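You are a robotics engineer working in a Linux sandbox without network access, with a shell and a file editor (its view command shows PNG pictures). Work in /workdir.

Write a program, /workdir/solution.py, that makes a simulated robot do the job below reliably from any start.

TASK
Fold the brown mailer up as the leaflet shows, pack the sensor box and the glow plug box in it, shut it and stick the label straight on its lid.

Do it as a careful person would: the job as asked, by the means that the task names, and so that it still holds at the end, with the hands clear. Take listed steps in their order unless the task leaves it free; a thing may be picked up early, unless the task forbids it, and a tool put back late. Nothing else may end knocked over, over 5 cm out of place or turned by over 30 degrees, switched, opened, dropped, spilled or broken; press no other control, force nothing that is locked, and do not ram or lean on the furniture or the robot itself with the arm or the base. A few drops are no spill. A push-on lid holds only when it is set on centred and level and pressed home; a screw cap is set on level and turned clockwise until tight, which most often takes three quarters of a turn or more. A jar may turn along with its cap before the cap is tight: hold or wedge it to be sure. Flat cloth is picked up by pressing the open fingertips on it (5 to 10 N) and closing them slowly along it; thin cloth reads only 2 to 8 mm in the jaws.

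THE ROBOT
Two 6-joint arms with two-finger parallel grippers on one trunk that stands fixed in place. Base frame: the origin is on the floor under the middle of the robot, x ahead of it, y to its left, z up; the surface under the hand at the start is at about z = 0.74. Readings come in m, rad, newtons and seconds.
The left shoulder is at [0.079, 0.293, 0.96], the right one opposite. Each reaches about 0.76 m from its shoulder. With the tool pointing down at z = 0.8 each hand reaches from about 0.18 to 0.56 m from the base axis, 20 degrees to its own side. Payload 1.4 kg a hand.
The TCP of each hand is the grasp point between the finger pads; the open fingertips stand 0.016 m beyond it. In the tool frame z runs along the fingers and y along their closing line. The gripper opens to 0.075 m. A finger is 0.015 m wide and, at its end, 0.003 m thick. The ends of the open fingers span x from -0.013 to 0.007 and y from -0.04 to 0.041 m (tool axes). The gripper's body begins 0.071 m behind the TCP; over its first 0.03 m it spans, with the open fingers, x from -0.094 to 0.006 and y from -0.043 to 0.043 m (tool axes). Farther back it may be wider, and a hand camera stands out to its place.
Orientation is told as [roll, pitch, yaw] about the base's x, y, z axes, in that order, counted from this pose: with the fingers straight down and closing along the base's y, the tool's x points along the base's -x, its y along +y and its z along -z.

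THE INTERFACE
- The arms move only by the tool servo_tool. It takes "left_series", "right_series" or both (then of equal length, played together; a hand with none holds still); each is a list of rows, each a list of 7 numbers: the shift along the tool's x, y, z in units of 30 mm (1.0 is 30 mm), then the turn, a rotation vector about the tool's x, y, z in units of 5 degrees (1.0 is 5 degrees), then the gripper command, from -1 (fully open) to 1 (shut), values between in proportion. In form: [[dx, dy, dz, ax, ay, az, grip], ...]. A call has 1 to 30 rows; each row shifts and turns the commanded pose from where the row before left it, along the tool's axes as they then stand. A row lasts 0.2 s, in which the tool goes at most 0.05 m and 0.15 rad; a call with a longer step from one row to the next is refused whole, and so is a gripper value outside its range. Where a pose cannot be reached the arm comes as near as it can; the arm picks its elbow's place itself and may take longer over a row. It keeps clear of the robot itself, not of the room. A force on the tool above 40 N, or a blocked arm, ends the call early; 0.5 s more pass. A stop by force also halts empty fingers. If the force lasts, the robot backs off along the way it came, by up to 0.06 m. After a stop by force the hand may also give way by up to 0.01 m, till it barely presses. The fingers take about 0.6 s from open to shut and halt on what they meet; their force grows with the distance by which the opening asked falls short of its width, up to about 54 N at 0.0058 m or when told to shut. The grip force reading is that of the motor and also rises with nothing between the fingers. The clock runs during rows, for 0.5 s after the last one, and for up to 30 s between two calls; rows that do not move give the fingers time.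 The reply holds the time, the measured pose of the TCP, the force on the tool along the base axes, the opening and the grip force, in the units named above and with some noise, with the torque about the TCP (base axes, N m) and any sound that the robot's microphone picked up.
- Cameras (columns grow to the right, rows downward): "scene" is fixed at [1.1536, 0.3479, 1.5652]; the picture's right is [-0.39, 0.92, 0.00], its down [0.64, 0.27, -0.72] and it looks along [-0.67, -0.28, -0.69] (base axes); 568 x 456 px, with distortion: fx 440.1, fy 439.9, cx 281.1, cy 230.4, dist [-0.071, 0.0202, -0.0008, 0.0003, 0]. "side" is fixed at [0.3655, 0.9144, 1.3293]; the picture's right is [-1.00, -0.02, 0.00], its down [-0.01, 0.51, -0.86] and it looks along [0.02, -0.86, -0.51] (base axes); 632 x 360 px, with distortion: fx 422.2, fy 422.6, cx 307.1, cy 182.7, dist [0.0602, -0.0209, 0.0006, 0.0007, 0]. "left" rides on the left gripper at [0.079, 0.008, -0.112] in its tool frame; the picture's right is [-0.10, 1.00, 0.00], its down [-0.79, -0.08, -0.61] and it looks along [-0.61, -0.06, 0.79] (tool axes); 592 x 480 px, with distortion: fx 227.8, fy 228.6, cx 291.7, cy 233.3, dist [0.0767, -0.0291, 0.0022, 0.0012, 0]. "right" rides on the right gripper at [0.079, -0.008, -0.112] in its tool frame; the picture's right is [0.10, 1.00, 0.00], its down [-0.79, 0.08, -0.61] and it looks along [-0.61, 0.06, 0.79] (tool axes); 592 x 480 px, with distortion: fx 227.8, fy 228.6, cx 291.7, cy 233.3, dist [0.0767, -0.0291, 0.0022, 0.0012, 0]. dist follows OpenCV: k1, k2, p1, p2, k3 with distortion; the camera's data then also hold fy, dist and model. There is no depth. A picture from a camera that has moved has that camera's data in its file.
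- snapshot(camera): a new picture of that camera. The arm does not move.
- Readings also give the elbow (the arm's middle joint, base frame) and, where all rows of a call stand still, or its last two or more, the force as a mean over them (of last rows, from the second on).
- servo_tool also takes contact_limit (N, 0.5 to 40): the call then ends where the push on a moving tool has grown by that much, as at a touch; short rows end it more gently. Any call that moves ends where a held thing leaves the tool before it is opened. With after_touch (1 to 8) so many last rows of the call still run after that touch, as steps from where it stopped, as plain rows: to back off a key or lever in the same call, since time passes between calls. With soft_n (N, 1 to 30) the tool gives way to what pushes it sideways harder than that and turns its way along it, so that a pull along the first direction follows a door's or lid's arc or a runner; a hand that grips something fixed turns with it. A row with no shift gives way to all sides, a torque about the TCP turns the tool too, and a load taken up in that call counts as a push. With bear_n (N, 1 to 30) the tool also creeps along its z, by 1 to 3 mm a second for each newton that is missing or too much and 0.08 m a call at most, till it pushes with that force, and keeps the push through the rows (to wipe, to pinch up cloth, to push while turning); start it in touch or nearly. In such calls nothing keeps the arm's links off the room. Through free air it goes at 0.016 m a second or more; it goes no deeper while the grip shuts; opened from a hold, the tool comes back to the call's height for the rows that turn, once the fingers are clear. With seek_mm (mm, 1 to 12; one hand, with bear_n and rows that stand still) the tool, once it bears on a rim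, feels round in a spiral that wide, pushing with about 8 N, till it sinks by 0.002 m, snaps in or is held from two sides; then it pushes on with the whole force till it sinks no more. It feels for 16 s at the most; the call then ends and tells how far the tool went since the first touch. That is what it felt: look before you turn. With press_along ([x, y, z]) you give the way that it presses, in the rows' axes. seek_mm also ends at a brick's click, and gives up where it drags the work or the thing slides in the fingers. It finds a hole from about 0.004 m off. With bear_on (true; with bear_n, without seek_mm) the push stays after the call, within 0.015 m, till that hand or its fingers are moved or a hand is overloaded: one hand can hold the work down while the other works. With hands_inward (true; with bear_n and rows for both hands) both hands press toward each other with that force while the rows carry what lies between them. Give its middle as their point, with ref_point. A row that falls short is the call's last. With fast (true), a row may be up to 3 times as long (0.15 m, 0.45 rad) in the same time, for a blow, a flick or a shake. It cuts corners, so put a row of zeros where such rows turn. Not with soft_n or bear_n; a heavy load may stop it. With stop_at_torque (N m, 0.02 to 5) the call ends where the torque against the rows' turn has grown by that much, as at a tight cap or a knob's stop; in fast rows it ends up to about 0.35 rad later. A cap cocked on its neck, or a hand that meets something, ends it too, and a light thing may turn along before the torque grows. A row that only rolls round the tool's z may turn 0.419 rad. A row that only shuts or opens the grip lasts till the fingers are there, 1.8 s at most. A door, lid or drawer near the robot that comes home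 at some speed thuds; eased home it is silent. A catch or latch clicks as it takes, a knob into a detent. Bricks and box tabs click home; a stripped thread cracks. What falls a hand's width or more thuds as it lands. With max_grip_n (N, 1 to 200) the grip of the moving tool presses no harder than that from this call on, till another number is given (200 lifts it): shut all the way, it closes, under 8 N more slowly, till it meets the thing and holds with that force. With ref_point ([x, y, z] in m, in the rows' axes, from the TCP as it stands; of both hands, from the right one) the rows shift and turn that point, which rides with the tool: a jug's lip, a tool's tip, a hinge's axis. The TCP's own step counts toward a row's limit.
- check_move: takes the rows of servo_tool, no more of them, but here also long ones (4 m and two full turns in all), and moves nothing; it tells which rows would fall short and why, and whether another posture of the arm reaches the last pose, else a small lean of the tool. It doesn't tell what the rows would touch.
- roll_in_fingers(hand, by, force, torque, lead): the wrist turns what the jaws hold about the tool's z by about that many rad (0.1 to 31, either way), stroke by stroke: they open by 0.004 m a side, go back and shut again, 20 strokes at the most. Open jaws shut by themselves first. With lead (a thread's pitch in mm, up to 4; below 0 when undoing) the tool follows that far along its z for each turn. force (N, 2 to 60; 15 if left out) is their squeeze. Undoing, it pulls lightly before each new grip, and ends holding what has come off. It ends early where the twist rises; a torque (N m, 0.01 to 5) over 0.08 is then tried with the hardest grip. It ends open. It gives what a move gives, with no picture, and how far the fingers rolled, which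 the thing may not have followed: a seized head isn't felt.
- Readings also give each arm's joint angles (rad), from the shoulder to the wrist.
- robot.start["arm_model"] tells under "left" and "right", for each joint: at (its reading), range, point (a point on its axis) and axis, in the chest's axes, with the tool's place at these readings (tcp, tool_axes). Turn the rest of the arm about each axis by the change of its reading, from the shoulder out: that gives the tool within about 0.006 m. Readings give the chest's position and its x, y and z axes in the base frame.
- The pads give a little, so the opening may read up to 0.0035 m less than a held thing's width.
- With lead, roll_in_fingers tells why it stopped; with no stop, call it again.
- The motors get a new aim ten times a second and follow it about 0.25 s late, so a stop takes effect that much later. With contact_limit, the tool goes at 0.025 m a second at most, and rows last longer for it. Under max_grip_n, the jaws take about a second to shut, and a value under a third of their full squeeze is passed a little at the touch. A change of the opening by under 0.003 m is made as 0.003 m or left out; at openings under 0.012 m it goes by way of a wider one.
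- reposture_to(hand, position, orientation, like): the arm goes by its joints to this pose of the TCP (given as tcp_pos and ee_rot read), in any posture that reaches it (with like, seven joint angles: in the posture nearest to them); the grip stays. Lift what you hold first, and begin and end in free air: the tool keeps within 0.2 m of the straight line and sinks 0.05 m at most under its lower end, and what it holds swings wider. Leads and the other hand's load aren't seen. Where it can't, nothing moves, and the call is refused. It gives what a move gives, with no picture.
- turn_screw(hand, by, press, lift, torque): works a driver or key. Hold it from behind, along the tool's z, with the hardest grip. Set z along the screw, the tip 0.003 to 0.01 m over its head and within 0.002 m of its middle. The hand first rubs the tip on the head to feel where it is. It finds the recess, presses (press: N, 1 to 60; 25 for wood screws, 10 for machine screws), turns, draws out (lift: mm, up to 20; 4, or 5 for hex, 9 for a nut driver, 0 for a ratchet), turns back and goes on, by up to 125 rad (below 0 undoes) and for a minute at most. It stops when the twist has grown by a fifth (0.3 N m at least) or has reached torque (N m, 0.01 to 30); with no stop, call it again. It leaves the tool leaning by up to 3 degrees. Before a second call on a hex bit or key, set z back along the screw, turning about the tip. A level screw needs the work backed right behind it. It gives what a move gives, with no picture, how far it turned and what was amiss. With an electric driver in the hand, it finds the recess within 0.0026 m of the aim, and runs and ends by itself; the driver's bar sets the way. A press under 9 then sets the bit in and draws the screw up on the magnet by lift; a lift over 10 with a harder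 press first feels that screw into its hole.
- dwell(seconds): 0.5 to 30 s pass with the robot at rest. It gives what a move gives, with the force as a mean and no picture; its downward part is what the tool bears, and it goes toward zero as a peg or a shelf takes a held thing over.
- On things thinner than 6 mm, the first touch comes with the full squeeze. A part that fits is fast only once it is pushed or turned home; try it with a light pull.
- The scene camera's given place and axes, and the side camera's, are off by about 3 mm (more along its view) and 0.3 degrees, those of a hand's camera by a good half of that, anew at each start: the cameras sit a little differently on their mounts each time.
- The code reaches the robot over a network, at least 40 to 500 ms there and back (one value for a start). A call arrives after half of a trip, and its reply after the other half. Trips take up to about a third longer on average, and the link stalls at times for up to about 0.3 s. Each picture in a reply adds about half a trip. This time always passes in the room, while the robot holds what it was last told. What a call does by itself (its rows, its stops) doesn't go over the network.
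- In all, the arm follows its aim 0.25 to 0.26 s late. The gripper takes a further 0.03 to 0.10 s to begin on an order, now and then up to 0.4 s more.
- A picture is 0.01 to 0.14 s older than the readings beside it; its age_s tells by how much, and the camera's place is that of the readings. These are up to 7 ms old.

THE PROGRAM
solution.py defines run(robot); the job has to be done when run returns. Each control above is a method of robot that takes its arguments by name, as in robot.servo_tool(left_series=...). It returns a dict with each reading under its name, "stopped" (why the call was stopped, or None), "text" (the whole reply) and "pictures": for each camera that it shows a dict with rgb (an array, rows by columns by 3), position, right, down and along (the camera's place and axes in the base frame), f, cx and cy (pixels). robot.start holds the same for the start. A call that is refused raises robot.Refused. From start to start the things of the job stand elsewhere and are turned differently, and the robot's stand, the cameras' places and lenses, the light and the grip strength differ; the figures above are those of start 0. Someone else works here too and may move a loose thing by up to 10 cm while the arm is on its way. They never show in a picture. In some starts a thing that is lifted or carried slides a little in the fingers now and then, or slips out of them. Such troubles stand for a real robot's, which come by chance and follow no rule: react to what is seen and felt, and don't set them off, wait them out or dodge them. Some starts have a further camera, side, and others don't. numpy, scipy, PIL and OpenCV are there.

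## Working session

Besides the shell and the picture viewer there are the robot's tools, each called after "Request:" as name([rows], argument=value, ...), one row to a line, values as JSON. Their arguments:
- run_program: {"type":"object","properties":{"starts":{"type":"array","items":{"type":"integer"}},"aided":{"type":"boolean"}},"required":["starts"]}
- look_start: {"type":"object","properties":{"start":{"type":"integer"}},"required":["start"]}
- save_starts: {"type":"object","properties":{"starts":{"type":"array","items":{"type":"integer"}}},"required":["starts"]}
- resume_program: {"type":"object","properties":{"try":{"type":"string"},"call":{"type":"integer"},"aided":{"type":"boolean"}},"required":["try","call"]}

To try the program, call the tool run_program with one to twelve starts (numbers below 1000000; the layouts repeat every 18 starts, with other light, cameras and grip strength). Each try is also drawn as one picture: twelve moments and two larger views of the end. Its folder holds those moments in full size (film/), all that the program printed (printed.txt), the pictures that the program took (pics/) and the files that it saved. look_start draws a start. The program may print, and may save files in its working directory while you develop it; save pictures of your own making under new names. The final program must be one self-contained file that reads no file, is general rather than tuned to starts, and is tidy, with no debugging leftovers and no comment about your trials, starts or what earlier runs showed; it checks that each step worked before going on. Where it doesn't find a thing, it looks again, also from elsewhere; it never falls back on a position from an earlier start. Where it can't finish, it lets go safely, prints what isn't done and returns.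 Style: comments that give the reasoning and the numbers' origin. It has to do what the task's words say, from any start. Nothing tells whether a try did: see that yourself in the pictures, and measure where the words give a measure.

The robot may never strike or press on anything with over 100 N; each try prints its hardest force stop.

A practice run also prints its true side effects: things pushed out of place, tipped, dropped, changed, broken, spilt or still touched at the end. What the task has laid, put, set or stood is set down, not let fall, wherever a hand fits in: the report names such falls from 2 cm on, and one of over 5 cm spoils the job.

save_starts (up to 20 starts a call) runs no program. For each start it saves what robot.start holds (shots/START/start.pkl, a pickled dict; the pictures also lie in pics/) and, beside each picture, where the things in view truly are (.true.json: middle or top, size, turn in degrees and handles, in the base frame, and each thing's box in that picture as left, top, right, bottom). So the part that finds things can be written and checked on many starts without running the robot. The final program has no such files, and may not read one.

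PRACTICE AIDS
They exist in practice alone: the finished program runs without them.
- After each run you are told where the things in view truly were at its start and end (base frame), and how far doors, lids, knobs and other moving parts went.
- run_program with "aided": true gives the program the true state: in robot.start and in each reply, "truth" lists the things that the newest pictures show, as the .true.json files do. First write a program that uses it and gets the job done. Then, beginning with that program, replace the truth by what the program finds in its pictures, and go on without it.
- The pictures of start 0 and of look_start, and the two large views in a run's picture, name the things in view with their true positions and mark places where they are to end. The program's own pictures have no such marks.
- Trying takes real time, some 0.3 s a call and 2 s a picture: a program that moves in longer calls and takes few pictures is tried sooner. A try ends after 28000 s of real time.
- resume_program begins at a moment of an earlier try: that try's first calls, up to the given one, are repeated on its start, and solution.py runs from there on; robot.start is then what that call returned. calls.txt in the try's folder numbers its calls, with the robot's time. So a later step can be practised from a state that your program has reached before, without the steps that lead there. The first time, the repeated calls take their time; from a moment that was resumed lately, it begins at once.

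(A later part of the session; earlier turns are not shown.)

```bash
cd /workdir && wc -l src/*.py dev/*.py && cat src/10_base.py src/20_kin.py src/25_shape.py src/30_mailer.py
```

```text
    93 src/10_base.py
   101 src/20_kin.py
    61 src/25_shape.py
   139 src/30_mailer.py
   180 src/40_vision.py
   226 src/45_track.py
   114 src/47_things.py
   262 src/50_rig.py
   184 src/60_aims.py
   259 src/70_watch.py
   351 src/75_handle.py
   320 src/80_job.py
    57 dev/base0.py
   192 dev/bench.py
    26 dev/build.py
    21 dev/drags.py
    14 dev/drift.py
    13 dev/dry.py
    23 dev/e1.py
    27 dev/e2.py
    17 dev/e3.py
    32 dev/e4.py
    26 dev/e5.py
    19 dev/e6.py
     7 dev/e7.py
     9 dev/e8.py
     9 dev/e9.py
    56 dev/fit0.py
    56 dev/flow.py
    12 dev/gaze.py
   133 dev/harness.py
    36 dev/kin.py
    63 dev/lib.py
    10 dev/mont.py
    38 dev/off.py
    10 dev/pics.py
    57 dev/reach.py
    12 dev/rel.py
    51 dev/replay.py
    60 dev/search.py
    15 dev/show.py
    16 dev/strokes.py
     7 dev/sub.py
    15 dev/vis0.py
    11 dev/x10.py
     8 dev/x11.py
     3 dev/x12.py
    26 dev/x13.py
    18 dev/x8.py
    16 dev/x9.py
     4 dev/x9a.py
     4 dev/x9b.py
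  3519 total
from contextlib import suppress
from functools import partial, reduce

import cv2
import numpy as np
from scipy.ndimage import map_coordinates
from scipy.spatial.transform import Rotation

HANDS = ("left", "right")
OTHER = {"left": "right", "right": "left"}
TABLE = 0.740                      # height of the table top, from the robot's description
X, Y, Z = np.eye(3)
DOWN = np.diag([-1.0, 1.0, -1.0])  # tool axes at roll = pitch = yaw = 0
rad, deg, inverse = np.radians, np.degrees, np.linalg.inv


class Failed(Exception):
    """A step could not be done; the text says which."""


class Blocked(Failed):
    """No free way was found for an arm."""


class Moved(Failed):
    """A thing is no longer where the hand set out for."""


# ------------------------------------------------------------------ geometry

def unit(v):
    v = np.asarray(v, float)
    return v / np.maximum(np.linalg.norm(v, axis=-1, keepdims=True), 1e-12)


def turn(w):
    """Rotation matrix of a rotation vector."""
    return cv2.Rodrigues(np.asarray(w, float))[0]


def turn_of(R):
    """Rotation vector of a rotation matrix."""
    return Rotation.from_matrix(R).as_rotvec()


def pose(p=(0, 0, 0), R=None):
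    T = np.eye(4)
    T[:3, 3] = p
    if R is not None:
        T[:3, :3] = R
    return T


def about(point, w):
    """The rigid motion that turns by the rotation vector w about a point."""
    R = turn(w)
    return pose(point - R @ point, R)


def apply(T, P):
    """Points moved by a pose, or rows of points by a stack of poses."""
    return np.asarray(P, float) @ np.swapaxes(T[..., :3, :3], -1, -2) + (T[:3, 3] if T.ndim == 2 else T[:, None, :3, 3])


def shifted(T, d):
    return pose(T[:3, 3] + d, T[:3, :3])


def between(A, B, t):
    """The pose a share t of the way from A to B."""
    R = A[:3, :3] @ turn(t * turn_of(A[:3, :3].T @ B[:3, :3]))
    return pose(A[:3, 3] + t * (B[:3, 3] - A[:3, 3]), R)


def gap(A, B):
    """Distance and angle between two poses."""
    return np.linalg.norm(A[:3, 3] - B[:3, 3]), np.linalg.norm(turn_of(A[:3, :3].T @ B[:3, :3]))


def heading(a):
    return np.array([np.cos(a), np.sin(a), 0.0])


def wrap(a, period=2 * np.pi):
    return (a + period / 2) % period - period / 2


def grid_of(*axes):
    return np.stack(np.meshgrid(*axes), -1).reshape(-1, len(axes))


def mm(*v):
    return np.array(v, float) / 1000


# ------------------------------------------------------------------ kinematics

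JOINTS = [0, 1, 3, 4, 5, 6]        # the third of the seven listed joints is fixed
TIP = pose([0, 0, 0.016])          # fingertips in the tool frame; all hand poses below are of this point
LINK_KG = np.array([0, 1.2, 0.8, 0.4, 0.35, 0.8])   # rough masses, only to give the sag its shape

# What separates an arm's readings from where it truly is, with the spread expected of each term:
# joint zero errors, tilt and shift of the arm's foot, sag of joints 2 to 5 per N m of gravity
# load, and the seat of the hand camera (turn, shift).
ARM_SPREAD = np.r_[[0.012, 0.025, 0.03, 0.045, 0.03, 0.03], [0.02, 0.02, 0.001], [0.005] * 3,
                   [0.001, 0.003, 0.015, 0.015], [0.004] * 3, [0.0018] * 3]
NO_ERROR = np.zeros(len(ARM_SPREAD))


class Chain:
    """One arm as a chain of six turning joints, from robot.start["arm_model"].

    Joint angles and poses may come in stacks, so that many can be judged at once.
    """

    def __init__(self, model, chest):
        self.at = np.array(model["at"])[JOINTS]
        self.range = np.array(model["range"])[JOINTS]
        self.point = np.array(model["point"])[JOINTS] + chest
        self.axis = unit(np.array(model["axis"])[JOINTS])
        self.skew = np.cross(np.eye(3), self.axis[:, None])
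        axes = Rotation.from_matrix(np.array(model["tool_axes"]).T).as_matrix()
        self.tool = pose(np.array(model["tcp"]) + chest, axes) @ TIP
        self.rest_load = self.load(self.at)
        # With the upper arm upright and all else level and ahead, the links' lengths can be read off.
        T, points, _ = self.links(rad([0, 0, 90, 0, 90, 0]))
        self.mirror = np.array([1, np.sign(self.axis[0, 2]), 1])
        self.shoulder, self.upper, self.fore = points[1] - points[0], points[2] - points[1], points[3] - points[2]
        self.wrist = points[4, 0] - points[3, 0]
        self.hub = apply(inverse(T), points[3] + self.wrist * X)     # where the last two axes cross

    def links(self, q):
        """Fingertip pose, and a point and the direction of each joint's axis."""
        a = (q - self.at)[..., None, None]
        steps = np.zeros(q.shape + (4, 4))
        steps[..., :3, :3] = np.eye(3) + np.sin(a) * self.skew + (1 - np.cos(a)) * (self.skew @ self.skew)
        steps[..., :3, 3] = self.point - (steps[..., :3, :3] @ self.point[..., None])[..., 0]
        steps[..., 3, 3] = 1
        for i in range(1, 6):
            steps[..., i, :, :] = steps[..., i - 1, :, :] @ steps[..., i, :, :]
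        R = steps[..., :3, :3]
        points = (R @ self.point[..., None])[..., 0] + steps[..., :3, 3]
        return steps[..., 5, :, :] @ self.tool, points, (R @ self.axis[..., None])[..., 0]

    def load(self, q):
        """Gravity's torque on each joint."""
        T, points, axes = self.links(q)
        centres = np.vstack([points[1:], apply(T, [-0.044, 0, -0.135])])
        moment = np.cumsum((LINK_KG[:, None] * centres)[::-1], 0)[::-1]
        lever = moment - np.cumsum(LINK_KG[::-1])[::-1, None] * points
        return 9.8 * (axes[:, 1] * lever[:, 0] - axes[:, 0] * lever[:, 1])

    def offsets(self, q, error):
        sag = np.r_[0, error[12:16], 0] * (self.load(q) - self.rest_load)
        return error[:6] + sag

    def foot(self, error):
        return shifted(about(self.point[0], error[6:9]), error[9:12])

    def tip(self, q, error=None):
        """Fingertip pose at joint readings q: as read, or the true one if the errors are given."""
        if error is None:
            return self.links(q)[0]
        return self.foot(error) @ self.links(q + self.offsets(q, error))[0]

    def jacobian(self, q):
        T, points, axes = self.links(q)
        return np.swapaxes(np.concatenate([np.cross(axes, T[..., None, :3, 3] - points), axes], -1), -1, -2)

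    def angles(self, T):
        """The joint angles of a faultless arm for a fingertip pose; NaN beyond its length."""
        hub = (T[..., :3, :3] @ self.hub + T[..., :3, 3] - self.point[0]) * self.mirror
        x, z = T[..., :3, 0] * self.mirror, T[..., :3, 2] * self.mirror
        out = unit(hub * [1, 1, 0])
        pitch = wrap(np.arctan2(-z[..., 2], (z * out).sum(-1)) - np.pi / 2) + np.pi / 2
        r = (hub * out).sum(-1) - self.shoulder[0] - self.wrist * np.cos(pitch)
        h = hub[..., 2] - self.shoulder[2] + self.wrist * np.sin(pitch)
        a, b, c = np.linalg.norm(self.upper), np.linalg.norm(self.fore), np.hypot(r, h)
        cosine = (a * a + c * c - b * b) / (2 * a * c)
        lift = np.arctan2(r, h) - np.arccos(np.where(np.abs(cosine) < 0.995, cosine, np.nan))
        fore = np.arctan2(a * np.cos(lift) - h, r - a * np.sin(lift)) + np.arctan2(self.fore[2], self.fore[0])
        x0 = -out * np.sin(pitch)[..., None] - Z * np.cos(pitch)[..., None]
        return np.stack([np.arctan2(hub[..., 1], hub[..., 0]), lift, fore - lift + np.pi / 2, pitch - fore,
                         np.arccos((z * np.cross(Z, out)).sum(-1)),
                         np.arctan2((np.cross(x0, x) * z).sum(-1), (x0 * x).sum(-1))], -1)

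    def solve(self, T, error):
        """The joint readings at which the fingertips truly have this pose."""
        q = self.angles(inverse(self.foot(error)) @ T)
        return q - self.offsets(q - error[:6], error)

    def margin(self, q):
        """Radians left to the nearest joint end; negative for what cannot be reached."""
        return np.nan_to_num(np.minimum(q - self.range[:, 0], self.range[:, 1] - q).min(-1), nan=-1.0)


# ------------------------------------------------------------------ the robot's shape

def _hand_balls():
    """Balls (x, y, z, radius in mm, from the fingertips) that fill a hand with its fingers shut.

    The outline was measured in pictures that one hand took of the other.
    """
    balls = [(2, 0, -5, 5), (-1, 0, -17, 9), (-1, 0, -33, 12), (-20, 0, -33, 10), (-38, 0, -50, 11)]
    balls += [(x, y, -55, 13) for x in (-1, -20) for y in (-7, 7)]                       # fingers
    balls += [(x, y, -83, 17) for x in (-80, -55, -28, -3) for y in (-31, -10, 10, 31)]  # slide plate
    balls += [(x, y, -66, 10) for x in (-86, -65) for y in (-14, 14)] + [(-82, 0, -110, 17)]
    balls += [(-44, 0, z, 31) for z in (-120, -145, -170)]                               # wrist
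    balls += [(x, 0, -137, 7) for x in (0, 20, 40, 60)] + [(86, 0, -136, 19)]            # camera on its stalk
    return np.array(balls, float) / 1000


HAND_BALLS = _hand_balls()
FINGER_BALLS = 9
LINK_RADIUS = 0.034


def block(frame, low, high):
    """An obstacle: a box between two corners in a frame."""
    return inverse(frame), np.array(low, float), np.array(high, float)


BEAM = block(np.eye(4), [-0.08, -0.435, 0.807], [0.163, 0.435, 0.857])     # the trunk's cross beam
TABLE_TOP = block(np.eye(4), [-1, -1, 0], [2, 1, TABLE])
NO_LOAD = np.zeros((0, 4))


def arm_balls(chain, q, width, load=NO_LOAD):
    """Centres and radii of balls that fill an arm from the elbow on, at true joint angles q."""
    T, points, axes = chain.links(q)
    fingers, spread = HAND_BALLS[:FINGER_BALLS], np.array([0, width / 2, 0, 0])
    hand = np.vstack([fingers + spread, fingers - spread, HAND_BALLS[FINGER_BALLS:], load])
    hub = T[..., :3, :3] @ chain.hub + T[..., :3, 3]
    elbow, wrist, out = points[..., 2, :], points[..., 3, :], unit(points[..., 4, :] - hub)
    arm = [elbow + t * (wrist - elbow) for t in np.linspace(0, 1, 9)]
    arm += [hub + out * d for d in (0, 0.03, 0.055)] + [(hub + wrist) / 2]
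    return np.concatenate([apply(T, hand[:, :3]), np.stack(arm, -2)], -2), np.r_[hand[:, 3], [LINK_RADIUS] * len(arm)]


def apart(a, b):
    """The gap between two arms' balls; the robot's own guard wants 14 mm more round the thick links."""
    distance = np.linalg.norm(a[0][..., :, None, :] - b[0][..., None, :, :], axis=-1)
    first, second = (radii + 0.014 * (radii == LINK_RADIUS) for _, radii in (a, b))
    return (distance - first[:, None] - second).min((-1, -2))


def clearance(balls, blocks):
    """The gap between a set of balls and the nearest of some obstacles."""
    least = np.ones(balls[0].shape[:-2])
    for back, low, high in blocks:
        centres = apply(back, balls[0])
        outside = np.maximum(low - centres, centres - high)
        distance = np.linalg.norm(np.maximum(outside, 0), axis=-1) + np.minimum(outside.max(-1), 0)
        least = np.minimum(least, (distance - balls[1]).min(-1))
    return least


# ------------------------------------------------------------------ the mailer's shape
# Measured on rectified pictures of the flat blank, in mm. The mailer's frame has its origin under
# the middle of the floor panel, x along the front wall to the right and y toward the lid.

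CARD = 0.0028                      # thickness
SIDE_X, TOP_X, INNER_X, END_X = 93.4, 160.2, 167.1, 231.5   # creases and end of a side wall
EAR_X, EAR_END, WING_X = 90.0, 139.5, 82.0
WALL_Y, LID_Y, TUCK_Y, TUCK_END, FRONT_END = 54.0, 121.0, 225.2, 286.0, 120.3


def _panels():
    """name: (parent, point on the crease, crease axis, outline)."""
    def whole(half):
        return half + [(-x, y) for x, y in half[::-1]]

    corner = [(57 + 20 * np.cos(a), 265.8 + 20 * np.sin(a)) for a in rad([0, 22, 45, 68, 90])]
    ear = [(EAR_X, 58), (EAR_END, 59), (EAR_END, 102), (116, 117), (EAR_X, 118)]
    panels = {
        "floor": (None, (0, 0), X, whole([(SIDE_X, -WALL_Y), (SIDE_X, WALL_Y)])),
        "front": ("floor", (0, -WALL_Y), -X,
                  whole([(0.1, -109.5), (8, -112.5), (11, -FRONT_END), (EAR_X, -FRONT_END), (EAR_X, -WALL_Y)])),
        "back": ("floor", (0, WALL_Y), X, whole([(EAR_X, WALL_Y), (EAR_X, LID_Y)])),
        "lid": ("back", (0, LID_Y), X, whole([(WING_X, LID_Y), (WING_X, TUCK_Y)])),
        "tuck": ("lid", (0, TUCK_Y), X, whole([(77, TUCK_Y)] + corner)),
    }
    sided = {
        "front ear": ("front", EAR_X, [(x, -y) for x, y in ear]),
        "back ear": ("back", EAR_X, ear),
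        "wing": ("lid", WING_X, [(WING_X, 123.5), (95, 125.5), (105, 131), (120, 143.6), (EAR_END, 167.5),
                                 (EAR_END, 198), (WING_X, 219.3)]),
        "outer": ("floor", SIDE_X, [(SIDE_X, -55.2), (TOP_X, -55.2), (TOP_X, 55.2), (SIDE_X, 55.2)]),
        "top": ("outer", TOP_X, [(TOP_X, -51.5), (INNER_X, -51.3), (INNER_X, 51.3), (TOP_X, 51.5)]),
        "inner": ("top", INNER_X, [(INNER_X, -51.3), (END_X, -48), (END_X, 48), (INNER_X, 51.3)]),
    }
    for side, s in (("left", -1), ("right", 1)):
        for name, (parent, x, outline) in sided.items():
            parent = parent if parent in panels else f"{side} {parent}"
            panels[f"{side} {name}"] = (parent, (s * x, 0), -s * Y, [(s * a, b) for a, b in outline])
    return {name: (parent, mm(*point, CARD * 500), axis, np.array(outline) / 1000)
            for name, (parent, point, axis, outline) in panels.items()}


PANELS = _panels()
NAMES = list(PANELS)
CREASES = NAMES[1:]
SIDE = {"left": -1, "right": 1}    # sign of x in the mailer's frame


def _rim(step=0.006):
    """Points along every panel's outline: panel number, place and outward normal, all unfolded."""
    owner, place, normal = [], [], []
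    for k, name in enumerate(NAMES):
        outline = PANELS[name][3]
        way = np.sign(cv2.contourArea(outline.astype(np.float32), oriented=True))
        for a, b in zip(outline, np.roll(outline, -1, 0)):
            n = int(round(np.linalg.norm(b - a) / step))
            for t in (np.arange(n) + 0.5) / max(n, 1):
                owner.append(k)
                place.append([*(a + t * (b - a)), CARD / 2])
                normal.append(way * unit([b[1] - a[1], a[0] - b[0], 0]))
    return np.array(owner), np.array(place), np.array(normal)


def _blank():
    """A map of the flat blank in mm, about its origin at (300, 300): the panels' numbers, or -1."""
    owners = np.full((600, 600), -1, np.int16)
    for k, name in enumerate(NAMES):
        cv2.fillPoly(owners, [np.round((PANELS[name][3] * 1000 + 300) * 8).astype(np.int32)], k, shift=3)
    return owners


def panel_at(P):
    return BLANK[tuple(np.round(P[:, 1::-1] * 1000 + 300).astype(int).T)]


def hangs_on(name, crease):
    return name is not None and (name == crease or hangs_on(PANELS[name][0], crease))


BLANK = _blank()
ANCESTRY = np.array([[hangs_on(name, crease) for crease in CREASES] for name in NAMES])
RIM_OWNER, RIM_PLACE, RIM_NORMAL = _rim()
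RIM_BEYOND = panel_at(RIM_PLACE + 0.0018 * RIM_NORMAL)      # the panel across a crease; -1 at a cut edge
FACE_PLACE = grid_of(np.arange(-0.234, 0.24, 0.012), np.arange(-0.12, 0.29, 0.012), [CARD / 2])
FACE_PLACE = FACE_PLACE[panel_at(FACE_PLACE) >= 0]
FACE_OWNER = panel_at(FACE_PLACE)


def frame_at(place):
    """The frame on the table at x, y, yaw; for rows of them, a stack of frames."""
    place = np.asarray(place, float)
    frame = np.broadcast_to(pose(TABLE * Z), place.shape[:-1] + (4, 4)).copy()
    c, s = np.cos(place[..., 2]), np.sin(place[..., 2])
    frame[..., 0, 0], frame[..., 0, 1], frame[..., 1, 0], frame[..., 1, 1] = c, -s, s, c
    frame[..., :2, 3] = place[..., :2]
    return frame


def place_of(frame):
    return np.r_[frame[:2, 3], np.arctan2(frame[1, 0], frame[0, 0])]


def way_between(a, b):
    """The change of x, y, yaw from one place to another, turning the short way."""
    change = np.array(b - a)
    change[..., 2] = wrap(change[..., 2])
    return change


def way_length(change):
    return np.linalg.norm(change * [1, 1, 0.12], axis=-1)


def panel_poses(state):
    """Where each panel's unfolded coordinates lie. state: x, y, yaw, then the creases' angles."""
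    poses = {"floor": frame_at(state[:3])}
    for name, angle in zip(CREASES, state[3:]):
        parent, point, axis, _ = PANELS[name]
        poses[name] = poses[parent] @ about(point, axis * angle)
    return poses


def panel_blocks(state, names=NAMES):
    poses = panel_poses(state)
    return [block(poses[name], [*PANELS[name][3].min(0), 0], [*PANELS[name][3].max(0), CARD]) for name in names]


def fine_outline(name, step=0.02):
    """A panel's outline with enough points to bend with a lens's distortion."""
    outline = np.pad(PANELS[name][3], [(0, 0), (0, 1)])
    return np.vstack([np.linspace(a, b, int(np.linalg.norm(b - a) / step) + 1, endpoint=False)
                      for a, b in zip(outline, np.roll(outline, -1, 0))])


OUTLINES = {name: fine_outline(name) for name in NAMES}

BOXES = {"glow plug box": mm(115, 30, 19), "sensor box": mm(75, 42, 21)}
```

```bash
cd /workdir && cat src/40_vision.py src/45_track.py
```

```text
# ------------------------------------------------------------------ pictures

class View:
    """One picture, its lens, and the camera's pose (read at first, then corrected)."""

    COARSE = 4      # pixels to a cell of the map of what screens the view

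    def __init__(self, camera, picture, joints=None, bend=0, newtons=0):
        self.camera, self.joints, self.bend = camera, joints, bend
        self.rgb = np.asarray(picture["rgb"])
        self.height, self.width = self.rgb.shape[:2]
        self.focal = np.array([picture["f"], picture.get("fy", picture["f"])])
        self.centre = np.array([picture["cx"], picture["cy"]])
        self.dist = np.array(picture.get("dist", np.zeros(5)), float)
        axes = np.array([picture[k] for k in ("right", "down", "along")], float).T
        self.pose = self.read = pose(picture["position"], Rotation.from_matrix(axes).as_matrix())
        # Play in the joints leaves a hand picture 0.6 mm and 0.1 degrees off the arm's model, more under load.
        self.play = np.repeat([0.0006, rad(0.1)], 3) * (1 + newtons / 3 if camera in HANDS else 0.3)
        self.jitter = np.zeros(6)
        # Logarithms turn the light's strength and a camera's colour cast into plain offsets.
        red, green, blue = np.moveaxis(cv2.GaussianBlur(np.log(self.rgb.astype(np.float32) + 6), (0, 0), 0.7), -1, 0)
        self.light, self.warmth = (red + green + blue) / 3, red - blue
        self.green = green - (2 * red + blue) / 3       # nil for card as for grey things
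        smooth = cv2.GaussianBlur(np.log(self.rgb.mean(-1, dtype=np.float32) + 20), (0, 0), 0.9)
        self.slope = np.stack(np.gradient(smooth)[::-1], -1)
        self.card = self.sight_lines = self.robot_screen = self.screen = None

    def balance(self, table_light, table_warmth):
        """Rates each pixel from -1 (not card) to 1. Card is 0.45 warmer than the table, less where it glares."""
        self.warmth = self.warmth - table_warmth
        middle = np.interp(self.light, np.log([40, 150, 200]), [0.30, 0.27, 0.18]).astype(np.float32)
        brown = np.minimum((self.warmth - middle) / 0.12, (0.2 - np.abs(cv2.blur(self.green, (3, 3)))) / 0.05)
        self.card = brown.clip(-1, 1) * ((self.light - np.log(12)) / 0.4).clip(0, 1)
        self.light = self.light - table_light

    def hide_robot(self, centres, radii):
        """Notes how far one can see in each direction before the robot is in the way."""
        cells = np.stack(np.meshgrid(*(np.arange(0, n + self.COARSE, self.COARSE) for n in (self.width, self.height))), -1)
        self.sight_lines = self.rays(cells).astype(np.float32).reshape(*cells.shape[:2], 3)
        centres = (centres - self.eye).astype(np.float32)
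        along = self.sight_lines @ centres.T
        inside = (radii ** 2 - (centres ** 2).sum(1)).astype(np.float32) + along ** 2
        entry = along - np.sqrt(np.abs(inside))
        self.robot_screen = np.where((inside > 0) & (entry > 0.02), entry, np.inf).min(-1)

    def hide(self, blocks):
        """The same with these things in the way as well."""
        self.screen = self.robot_screen
        for back, low, high in [BEAM, *blocks]:
            lines = np.moveaxis(self.sight_lines @ back[:3, :3].T + 1e-9, -1, 0)
            first, second = ((corner - apply(back, self.eye))[:, None, None] / lines for corner in (low, high))
            entry, out = reduce(np.maximum, np.minimum(first, second)), reduce(np.minimum, np.maximum(first, second))
            self.screen = np.where((0 < entry) & (entry < out), np.minimum(self.screen, entry), self.screen)

    @property
    def eye(self):
        return self.pose[:3, 3]

    def project(self, P):
        """Pixels of base-frame points; those far outside the view land far outside the picture."""
        c = (np.asarray(P, float) - self.eye) @ self.pose[:3, :3]
        depth = np.maximum(c[..., 2], 1e-3)
        x, y = c[..., 0] / depth, c[..., 1] / depth
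        r2 = x * x + y * y
        near = np.minimum(r2, 3.0)      # the distortion polynomial holds only inside the picture
        k1, k2, p1, p2, k3 = self.dist
        radial = 1 + near * (k1 + near * (k2 + near * k3))
        fade = near / np.maximum(r2, 1e-12)
        u = x * radial + fade * (2 * p1 * x * y + p2 * (r2 + 2 * x * x))
        v = y * radial + fade * (2 * p2 * x * y + p1 * (r2 + 2 * y * y))
        return np.clip(np.stack([u, v], -1) * self.focal + self.centre, -2e4, 2e4)

    def rays(self, uv):
        """Base-frame directions through pixels."""
        K = np.array([[self.focal[0], 0, self.centre[0]], [0, self.focal[1], self.centre[1]], [0, 0, 1]])
        xy = cv2.undistortPoints(np.asarray(uv, float).reshape(-1, 1, 2), K, self.dist)[:, 0]
        return unit(np.c_[xy, np.ones(len(xy))] @ self.pose[:3, :3].T)

    def on_level(self, uv, z):
        """Where the rays through pixels meet the level z."""
        d = self.rays(uv)
        return self.eye + d * ((z - self.eye[2]) / np.minimum(d[:, 2], -1e-6))[:, None]

    def holds(self, uv, border=3):
        return ((uv[..., 0] > border) & (uv[..., 0] < self.width - 1 - border)
                & (uv[..., 1] > border) & (uv[..., 1] < self.height - 1 - border))

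    def shows(self, P, uv):
        """Whether these pixels lie in the picture with a free view as far as the points P."""
        return self.holds(uv) & (self.pick(self.screen, uv / self.COARSE) > np.linalg.norm(P - self.eye, axis=-1))

    @staticmethod
    def pick(image, uv):
        column, row = ((uv[..., i] + 0.5).astype(int).clip(0, image.shape[1 - i] - 1) for i in (0, 1))
        return image[row, column]

    def across(self, P, along):
        """Pixels of points on lines, and the pixel directions square to those lines."""
        uv = self.project(P)
        return uv, unit(self.project(P + 1e-4 * along) - uv)[..., ::-1] * [1, -1]

    def edge_strength(self, uv, n, spread):
        """The steepest change of brightness across a line, less that along it, within so many pixels."""
        slope = self.pick(self.slope, uv + np.multiply.outer(np.linspace(-1, 1, 5), n * spread[..., None]))
        return (np.abs(slope[..., 0] * n[..., 0] + slope[..., 1] * n[..., 1])
                - np.abs(slope[..., 0] * n[..., 1] - slope[..., 1] * n[..., 0])).max(0)


def carried(frames, owner, P, directions=False):
    """Points of the flat blank, each taken along with its own panel."""
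    own = frames[..., owner, :3, :]
    return (own[..., :3] @ P[..., None])[..., 0] + (0 if directions else own[..., 3])


def panel_hits(frames, eye, P):
    """How far beyond each point the ray to it meets each panel: negative before it, infinite if not at all."""
    R = frames[..., :3, :3]
    start, way = (eye - frames[..., None, :3, 3]) @ R, (P - eye)[..., None, :, :] @ R
    t = (CARD / 2 - start[..., 2]) / (way[..., 2] + 1e-12)
    x, y = (((start[..., i] + t * way[..., i]) * 1000 + 300.5).clip(0, 599).astype(int) for i in (0, 1))
    met = (BLANK[y, x] == np.arange(len(NAMES))[:, None]) & (t > 0)
    return np.where(met, (t - 1) * np.linalg.norm(P - eye, axis=-1)[..., None, :], np.inf)


def evidence(view, frames, moving):
    """How well a picture bears out each of a stack of guesses at the poses of the moving panels.

    They should cover brown that no other panel explains, and their cut edges and sharp folds should
    show even against other card. A clear edge counts about 1 for each centimetre."""
    mine = moving[FACE_OWNER]
    P = carried(frames, FACE_OWNER[mine], FACE_PLACE[mine])
    uv, met = view.project(P), np.isfinite(panel_hits(frames, view.eye, P))
    facing = np.abs((frames[..., :3, 2][:, FACE_OWNER[mine]] * unit(P - view.eye)).sum(-1))
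    share = facing * ~met[:, ~moving].any(1) / np.maximum(1, met.sum(1))
    score = 0.7 * (share * view.shows(P, uv) * view.pick(view.card, uv)).sum(1)
    mine = moving[RIM_OWNER] & (RIM_BEYOND < RIM_OWNER)
    ups = frames[..., :3, 2]
    sharp = (RIM_BEYOND[mine] < 0) | ((ups[:, RIM_OWNER[mine]] * ups[:, RIM_BEYOND[mine]]).sum(-1) < 0.7).all(0)
    P, along = carried(frames, RIM_OWNER[mine], RIM_PLACE[mine]), carried(frames, RIM_OWNER[mine], np.cross(Z, RIM_NORMAL[mine]), True)
    uv, n = view.across(P, along)
    length = np.linalg.norm(np.cross(along, unit(P - view.eye)), axis=-1)
    seen = sharp & view.shows(P, uv) & (panel_hits(frames, view.eye, P).min(1) > -0.001)
    strength = view.edge_strength(uv, n, (0.002 * view.focal[0] / np.linalg.norm(P - view.eye, axis=-1)).clip(0.7, 4))
    return score + (seen * length * np.interp(strength, [0.005, 0.035], [-0.5, 0.6])).sum(1)


def silhouette(view, frames):
    """Points of the model that lie on its outline in this picture, with their outward pixel directions."""
    P, out = carried(frames, RIM_OWNER, RIM_PLACE), carried(frames, RIM_OWNER, RIM_NORMAL, True)
    up = frames[RIM_OWNER, :3, 2]
    uv, n = view.across(P, np.cross(up, out))
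    n *= np.sign(((view.project(P + 1e-4 * out) - uv) * n).sum(1))[:, None]
    # Of the card's two faces, the one that stands farther out draws the outline.
    P = P + up * (CARD / 2) * np.sign(((view.project(P + 1e-4 * up) - uv) * n).sum(1))[:, None]
    uv = view.project(P)
    mask = np.zeros((view.height, view.width), np.uint8)
    for name, frame in zip(NAMES, frames):
        for face in view.project(apply(frame, OUTLINES[name] + CARD * np.array([[0 * Z], [Z]]))):
            cv2.fillPoly(mask, [np.round(face * 8).astype(np.int32)], 1, shift=3)
    mask = cv2.morphologyEx(mask, cv2.MORPH_CLOSE, np.ones((3, 3), np.uint8))
    free = view.shows(P, uv) & (view.pick(mask, uv + 2 * n) == 0) & (view.pick(mask, uv + 4 * n) == 0)
    return P[free], n[free], RIM_OWNER[free]


def find_edges(view, P, n, reach):
    """Pixel offsets along n, each within its reach, to where the card ends, and which of them were found."""
    steps = np.arange(-reach.max(initial=1) - 3.5, reach.max(initial=1) + 3.6, 0.5)
    line = view.project(P)[:, None] + steps[:, None] * n[:, None]
    card = map_coordinates(view.card, [line[..., 1], line[..., 0]], order=1, mode="nearest")
    free, steps = view.shows(P[:, None], line), steps[4:-4]
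    drop = (card[:, :-8] - card[:, 8:]) * free[:, :-8] * free[:, 8:]
    far = np.abs(steps) / reach[:, None]
    best = np.argmax(drop * (1 - 0.35 * far) * (far <= 1), 1)
    # Where the rating falls most steeply within 2 pixels of the best place is the edge.
    window = (best[:, None] + np.arange(9), best[:, None] + np.arange(8))
    fall = np.maximum(-np.diff(np.take_along_axis(card, window[0], 1)), 1e-3) ** 2
    offset = steps[0] - 1.75 + 0.5 * (fall * window[1]).sum(1) / fall.sum(1)
    return offset, drop[np.arange(len(P)), best] > 1


# ------------------------------------------------------------------ following the mailer

GOOD_FIT, POOR_FIT = 0.75, 0.5     # shares of the outline; a right model finds 0.8 to 0.95 of it, a wrong one under 0.4
SURE = 6.0                         # a crease counts as seen when its spread is under so many degrees
SWING = {"front": (0, 150), "back": (0, 130), "lid": (-45, 100), "tuck": (-45, 120), "ear": (-45, 130),
         "wing": (-30, 140), "outer": (0, 92), "top": (0, 100), "inner": (-6, 110)}


def twist_pose(T, twist):
    """T shifted by twist[:3] and turned in place by twist[3:]."""
    return pose(T[:3, 3] + twist[:3], turn(twist[3:]) @ T[:3, :3])


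class Tracker:
    """One Kalman filter for the mailer, both arms' errors and the fixed cameras' errors.

    The mailer's outline is known, so each picture of it both finds the mailer and
    calibrates the camera that took it, and with a hand camera the arm.
    """

    def __init__(self, chains):
        self.chains = chains
        spreads = {"mailer": np.r_[0.1, 0.1, 1.0, np.full(len(CREASES), 1e-3)]}
        spreads.update({hand: ARM_SPREAD for hand in HANDS})
        spreads.update({camera: np.r_[[0.004] * 3, [rad(0.3)] * 3] for camera in ("scene", "side")})
        ends = np.cumsum([len(s) for s in spreads.values()])
        self.part = {key: slice(end - len(s), end) for (key, s), end in zip(spreads.items(), ends)}
        self.x = np.zeros(ends[-1])
        self.cov = np.diag(np.concatenate(list(spreads.values())) ** 2)
        self.locked = set()     # creases that cannot move

    def __getitem__(self, key):
        return self.x[self.part[key]]

    @property
    def frame(self):
        return frame_at(self.x[:3])

    @property
    def frames(self):
        return np.array(list(panel_poses(self["mailer"]).values()))

    def angle(self, crease):
        return deg(self.x[3 + CREASES.index(crease)])

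    def doubt(self, crease):
        i = 3 + CREASES.index(crease)
        return deg(np.sqrt(self.cov[i, i]))

    def _forget(self, i, value, spread):
        self.x[i] = value
        self.cov[i, :] = self.cov[:, i] = 0
        self.cov[i, i] = spread ** 2

    def expect(self, crease, angle, spread=12):
        """Start afresh on a crease that has been worked on (degrees)."""
        self._forget(3 + CREASES.index(crease), rad(angle), rad(spread))

    def lock(self, crease, angle):
        self.expect(crease, angle, 0.5)
        self.locked.add(crease)

    def expect_place(self, place, spread):
        """Start afresh on x, y and yaw; the spread holds 0.14 m from the middle as well."""
        for i, s in enumerate((spread, spread, spread / 0.14)):
            self._forget(i, place[i], s)

    def loosen(self, spread, degrees):
        """The mailer may have slid by about this much, and what stands up may have swung."""
        swing = [degrees * (frame[2, 2] < 0.998 and name not in self.locked) for name, frame in zip(CREASES, self.frames[1:])]
        part = self.part["mailer"]
        self.cov[part, part] += np.diag(np.r_[spread, spread, spread / 0.14, rad(swing)]) ** 2

    # -------------------------------------------------------------- the cameras

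    def camera_pose(self, view, error):
        if view.camera not in HANDS:
            return twist_pose(view.read, error)
        chain = self.chains[view.camera]
        seat = inverse(chain.tip(view.joints)) @ view.read
        return chain.tip(view.joints - view.bend, error) @ twist_pose(seat, np.r_[error[19:22], error[16:19]])

    def place(self, view):
        view.pose = twist_pose(self.camera_pose(view, self[view.camera]), view.jitter)

    def _camera_slope(self, view):
        """How the camera's pose changes with each of its error terms."""
        error = self[view.camera]
        T = self.camera_pose(view, error)
        moved = [self.camera_pose(view, error + 1e-5 * e) for e in np.eye(len(error))]
        return np.array([np.r_[M[:3, 3] - T[:3, 3], turn_of(M[:3, :3] @ T[:3, :3].T)] for M in moved]).T / 1e-5

    # -------------------------------------------------------------- fine fitting

    @staticmethod
    def _slopes(view, frames, P, n, owner):
        """Change of each point's pixel along n with the mailer's state and with the camera's pose."""
        g = ((view.project(P + 1e-5 * np.eye(3)[:, None]) - view.project(P)) * n).sum(-1).T / 1e-5
        moment = np.cross(P, g)
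        columns = [g[:, 0], g[:, 1], (moment - np.cross(frames[0, :3, 3], g))[:, 2]]
        for i, (name, frame) in enumerate(zip(CREASES, frames[1:])):
            point, axis = apply(frame, PANELS[name][1]), frame[:3, :3] @ PANELS[name][2]
            columns.append((moment @ axis - g @ np.cross(axis, point)) * ANCESTRY[owner, i])
        return np.array(columns).T, -np.c_[g, moment - np.cross(view.eye, g)]

    def update(self, views):
        """Fits everything to the outline in these pictures, searching ever fewer pixels round by round.

        Returns the share of the expected outline that was found in place.
        """
        prior, size = self.x.copy(), len(self.x)
        slopes = [self._camera_slope(view) for view in views]
        spread = np.diag(np.concatenate([np.zeros(size)] + [view.play ** 2 for view in views]))
        spread[:size, :size] = self.cov
        known = inverse(spread)
        for view in views:
            view.jitter = np.zeros(6)
            self.place(view)
        for most in (30, 18, 11, 7, 4, 3):
            frames, found = self.frames, []
            for k, (view, slope) in enumerate(zip(views, slopes)):
                P, n, owner = silhouette(view, frames)
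                by_mailer, by_camera = self._slopes(view, frames, P, n, owner)
                J = np.zeros((len(P), len(spread)))
                J[:, self.part["mailer"]] = by_mailer
                J[:, self.part[view.camera]] = by_camera @ slope
                J[:, size + 6 * k:][:, :6] = by_camera
                reach = np.minimum(most, 2.5 + 2.5 * np.sqrt(((J @ spread) * J).sum(1)))
                found.append((J, reach, *find_edges(view, P, n, reach)))
            J, reach, offset, good = (np.concatenate(part) for part in zip(*found))
            away = np.concatenate([self.x - prior] + [view.jitter for view in views])
            rest = offset
            for _ in range(4):
                # Neighbouring points share their errors, so each counts as 1.2 px, not its true 0.3 px.
                weight = good / (1 + (rest / np.maximum(0.7, reach / 4)) ** 2) / np.maximum(1.2, reach / 3) ** 2
                normal = (J.T * weight) @ J + known
                step = np.linalg.solve(normal, (J.T * weight) @ offset - known @ away)
                rest = offset - J @ step
            self.x += step[:size]
            for view, jitter in zip(views, step[size:].reshape(-1, 6)):
                view.jitter = view.jitter + jitter
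                self.place(view)
        self.cov = inverse(normal)[:size, :size]
        return (good & (np.abs(rest) < 2)).sum() / (len(good) + 3)

    # -------------------------------------------------------------- coarse searching

    def sweep(self, views, crease):
        """Tries all angles of a crease against the pictures and takes the best; tells whether that was news."""
        i, frames, now, doubt = CREASES.index(crease), self.frames, self.angle(crease), self.doubt(crease)
        low, high = SWING[crease.split()[-1]]
        change = 3.0 * np.arange(min(0, (low - now) // 3), max(0, (high - now) // 3) + 1)
        point, axis = apply(frames[i + 1], PANELS[crease][1]), frames[i + 1, :3, :3] @ PANELS[crease][2]
        motions = np.array([about(point, axis * a) for a in rad(change)])
        guesses = np.where(ANCESTRY[:, i, None, None], motions[:, None] @ frames, frames)
        possible = (apply(guesses[:, i + 1], OUTLINES[crease])[..., 2].min(1) > TABLE - 0.003) | (change == 0)
        change, guesses = change[possible], guesses[possible]
        # It takes little to overrule what a hand should have done, and much for a crease that none has touched.
        score = sum(evidence(view, guesses, ANCESTRY[:, i]) for view in views)
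        belief = score - np.minimum(0.5 * (change / max(doubt, 3)) ** 2, 3 if doubt > SURE else 15)
        best = np.argmax(belief)
        lead = score[best] - score[np.abs(change - change[best]) > 10].max(initial=-99)
        self.note(crease, now, now + change[best], lead, doubt)
        news = abs(change[best]) > 7
        if news or doubt > SURE:
            self.expect(crease, now + change[best], 3.5 if lead > 2 else 12)
        return news

    def note(self, *a):
        pass

    def search(self, views, places, count):
        """From the best of these places, slides and turns the model until it lies on brown in all pictures."""
        points = apply(inverse(self.frame), carried(self.frames, FACE_OWNER, FACE_PLACE))[::4]

        def score(places):
            P, total = apply(frame_at(places), points), 0
            for view in views:
                uv = view.project(P)
                total = total + (view.shows(P, uv) * view.pick(view.card, uv).clip(max=0.2)).sum(1)
            return total

        found, scores, around = [], score(places), grid_of(*[[0, -1, 1]] * 3) * [1, 1, 8]
        for _ in range(3 * count):
            place = places[np.argmax(scores)]
            scores[way_length(way_between(place, places)) < 0.05] = -np.inf
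            for step in 0.016 * 0.75 ** np.arange(9):
                near = score(place + step * around)
                place = place + step * around[np.argmax(near)]
            if all(way_length(way_between(place, other)) > 0.012 for _, other in found):
                found.append((near.max(), place))
        return [place for _, place in sorted(found, key=lambda pair: -pair[0])[:count]]

    def _fit(self, views):
        for crease in CREASES:
            if self.doubt(crease) > SURE:
                self.sweep(views, crease)
        for _ in range(3):
            fit = self.update(views)
            if len(views) == 1 or fit < 0.35 or not any([self.sweep(views, crease) for crease in CREASES if crease not in self.locked]):
                break
        return fit, self.x.copy(), self.cov.copy()

    def follow(self, views, places=None, enough=POOR_FIT):
        """Brings the model up to date, searching these places if it is not where it should be.

        Returns the share of its outline that was found; if that is not enough, nothing is changed."""
        x, cov = self.x.copy(), self.cov.copy()
        best = self._fit(views)
        if places is not None and (best[0] < GOOD_FIT or cov[0, 0] > 0.01 ** 2):
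            self.x = x.copy()
            for view in views:
                view.jitter = np.zeros(6)
                self.place(view)
            for place in self.search(views, places, 3):
                self.x, self.cov = x.copy(), cov.copy()
                self.expect_place(place, 0.006)
                best = max(best, self._fit(views), key=lambda result: result[0])
                if best[0] > GOOD_FIT:
                    break
        self.x, self.cov = best[1:] if best[0] > enough else (x, cov)
        for view in views:
            self.place(view)
        return best[0]
```

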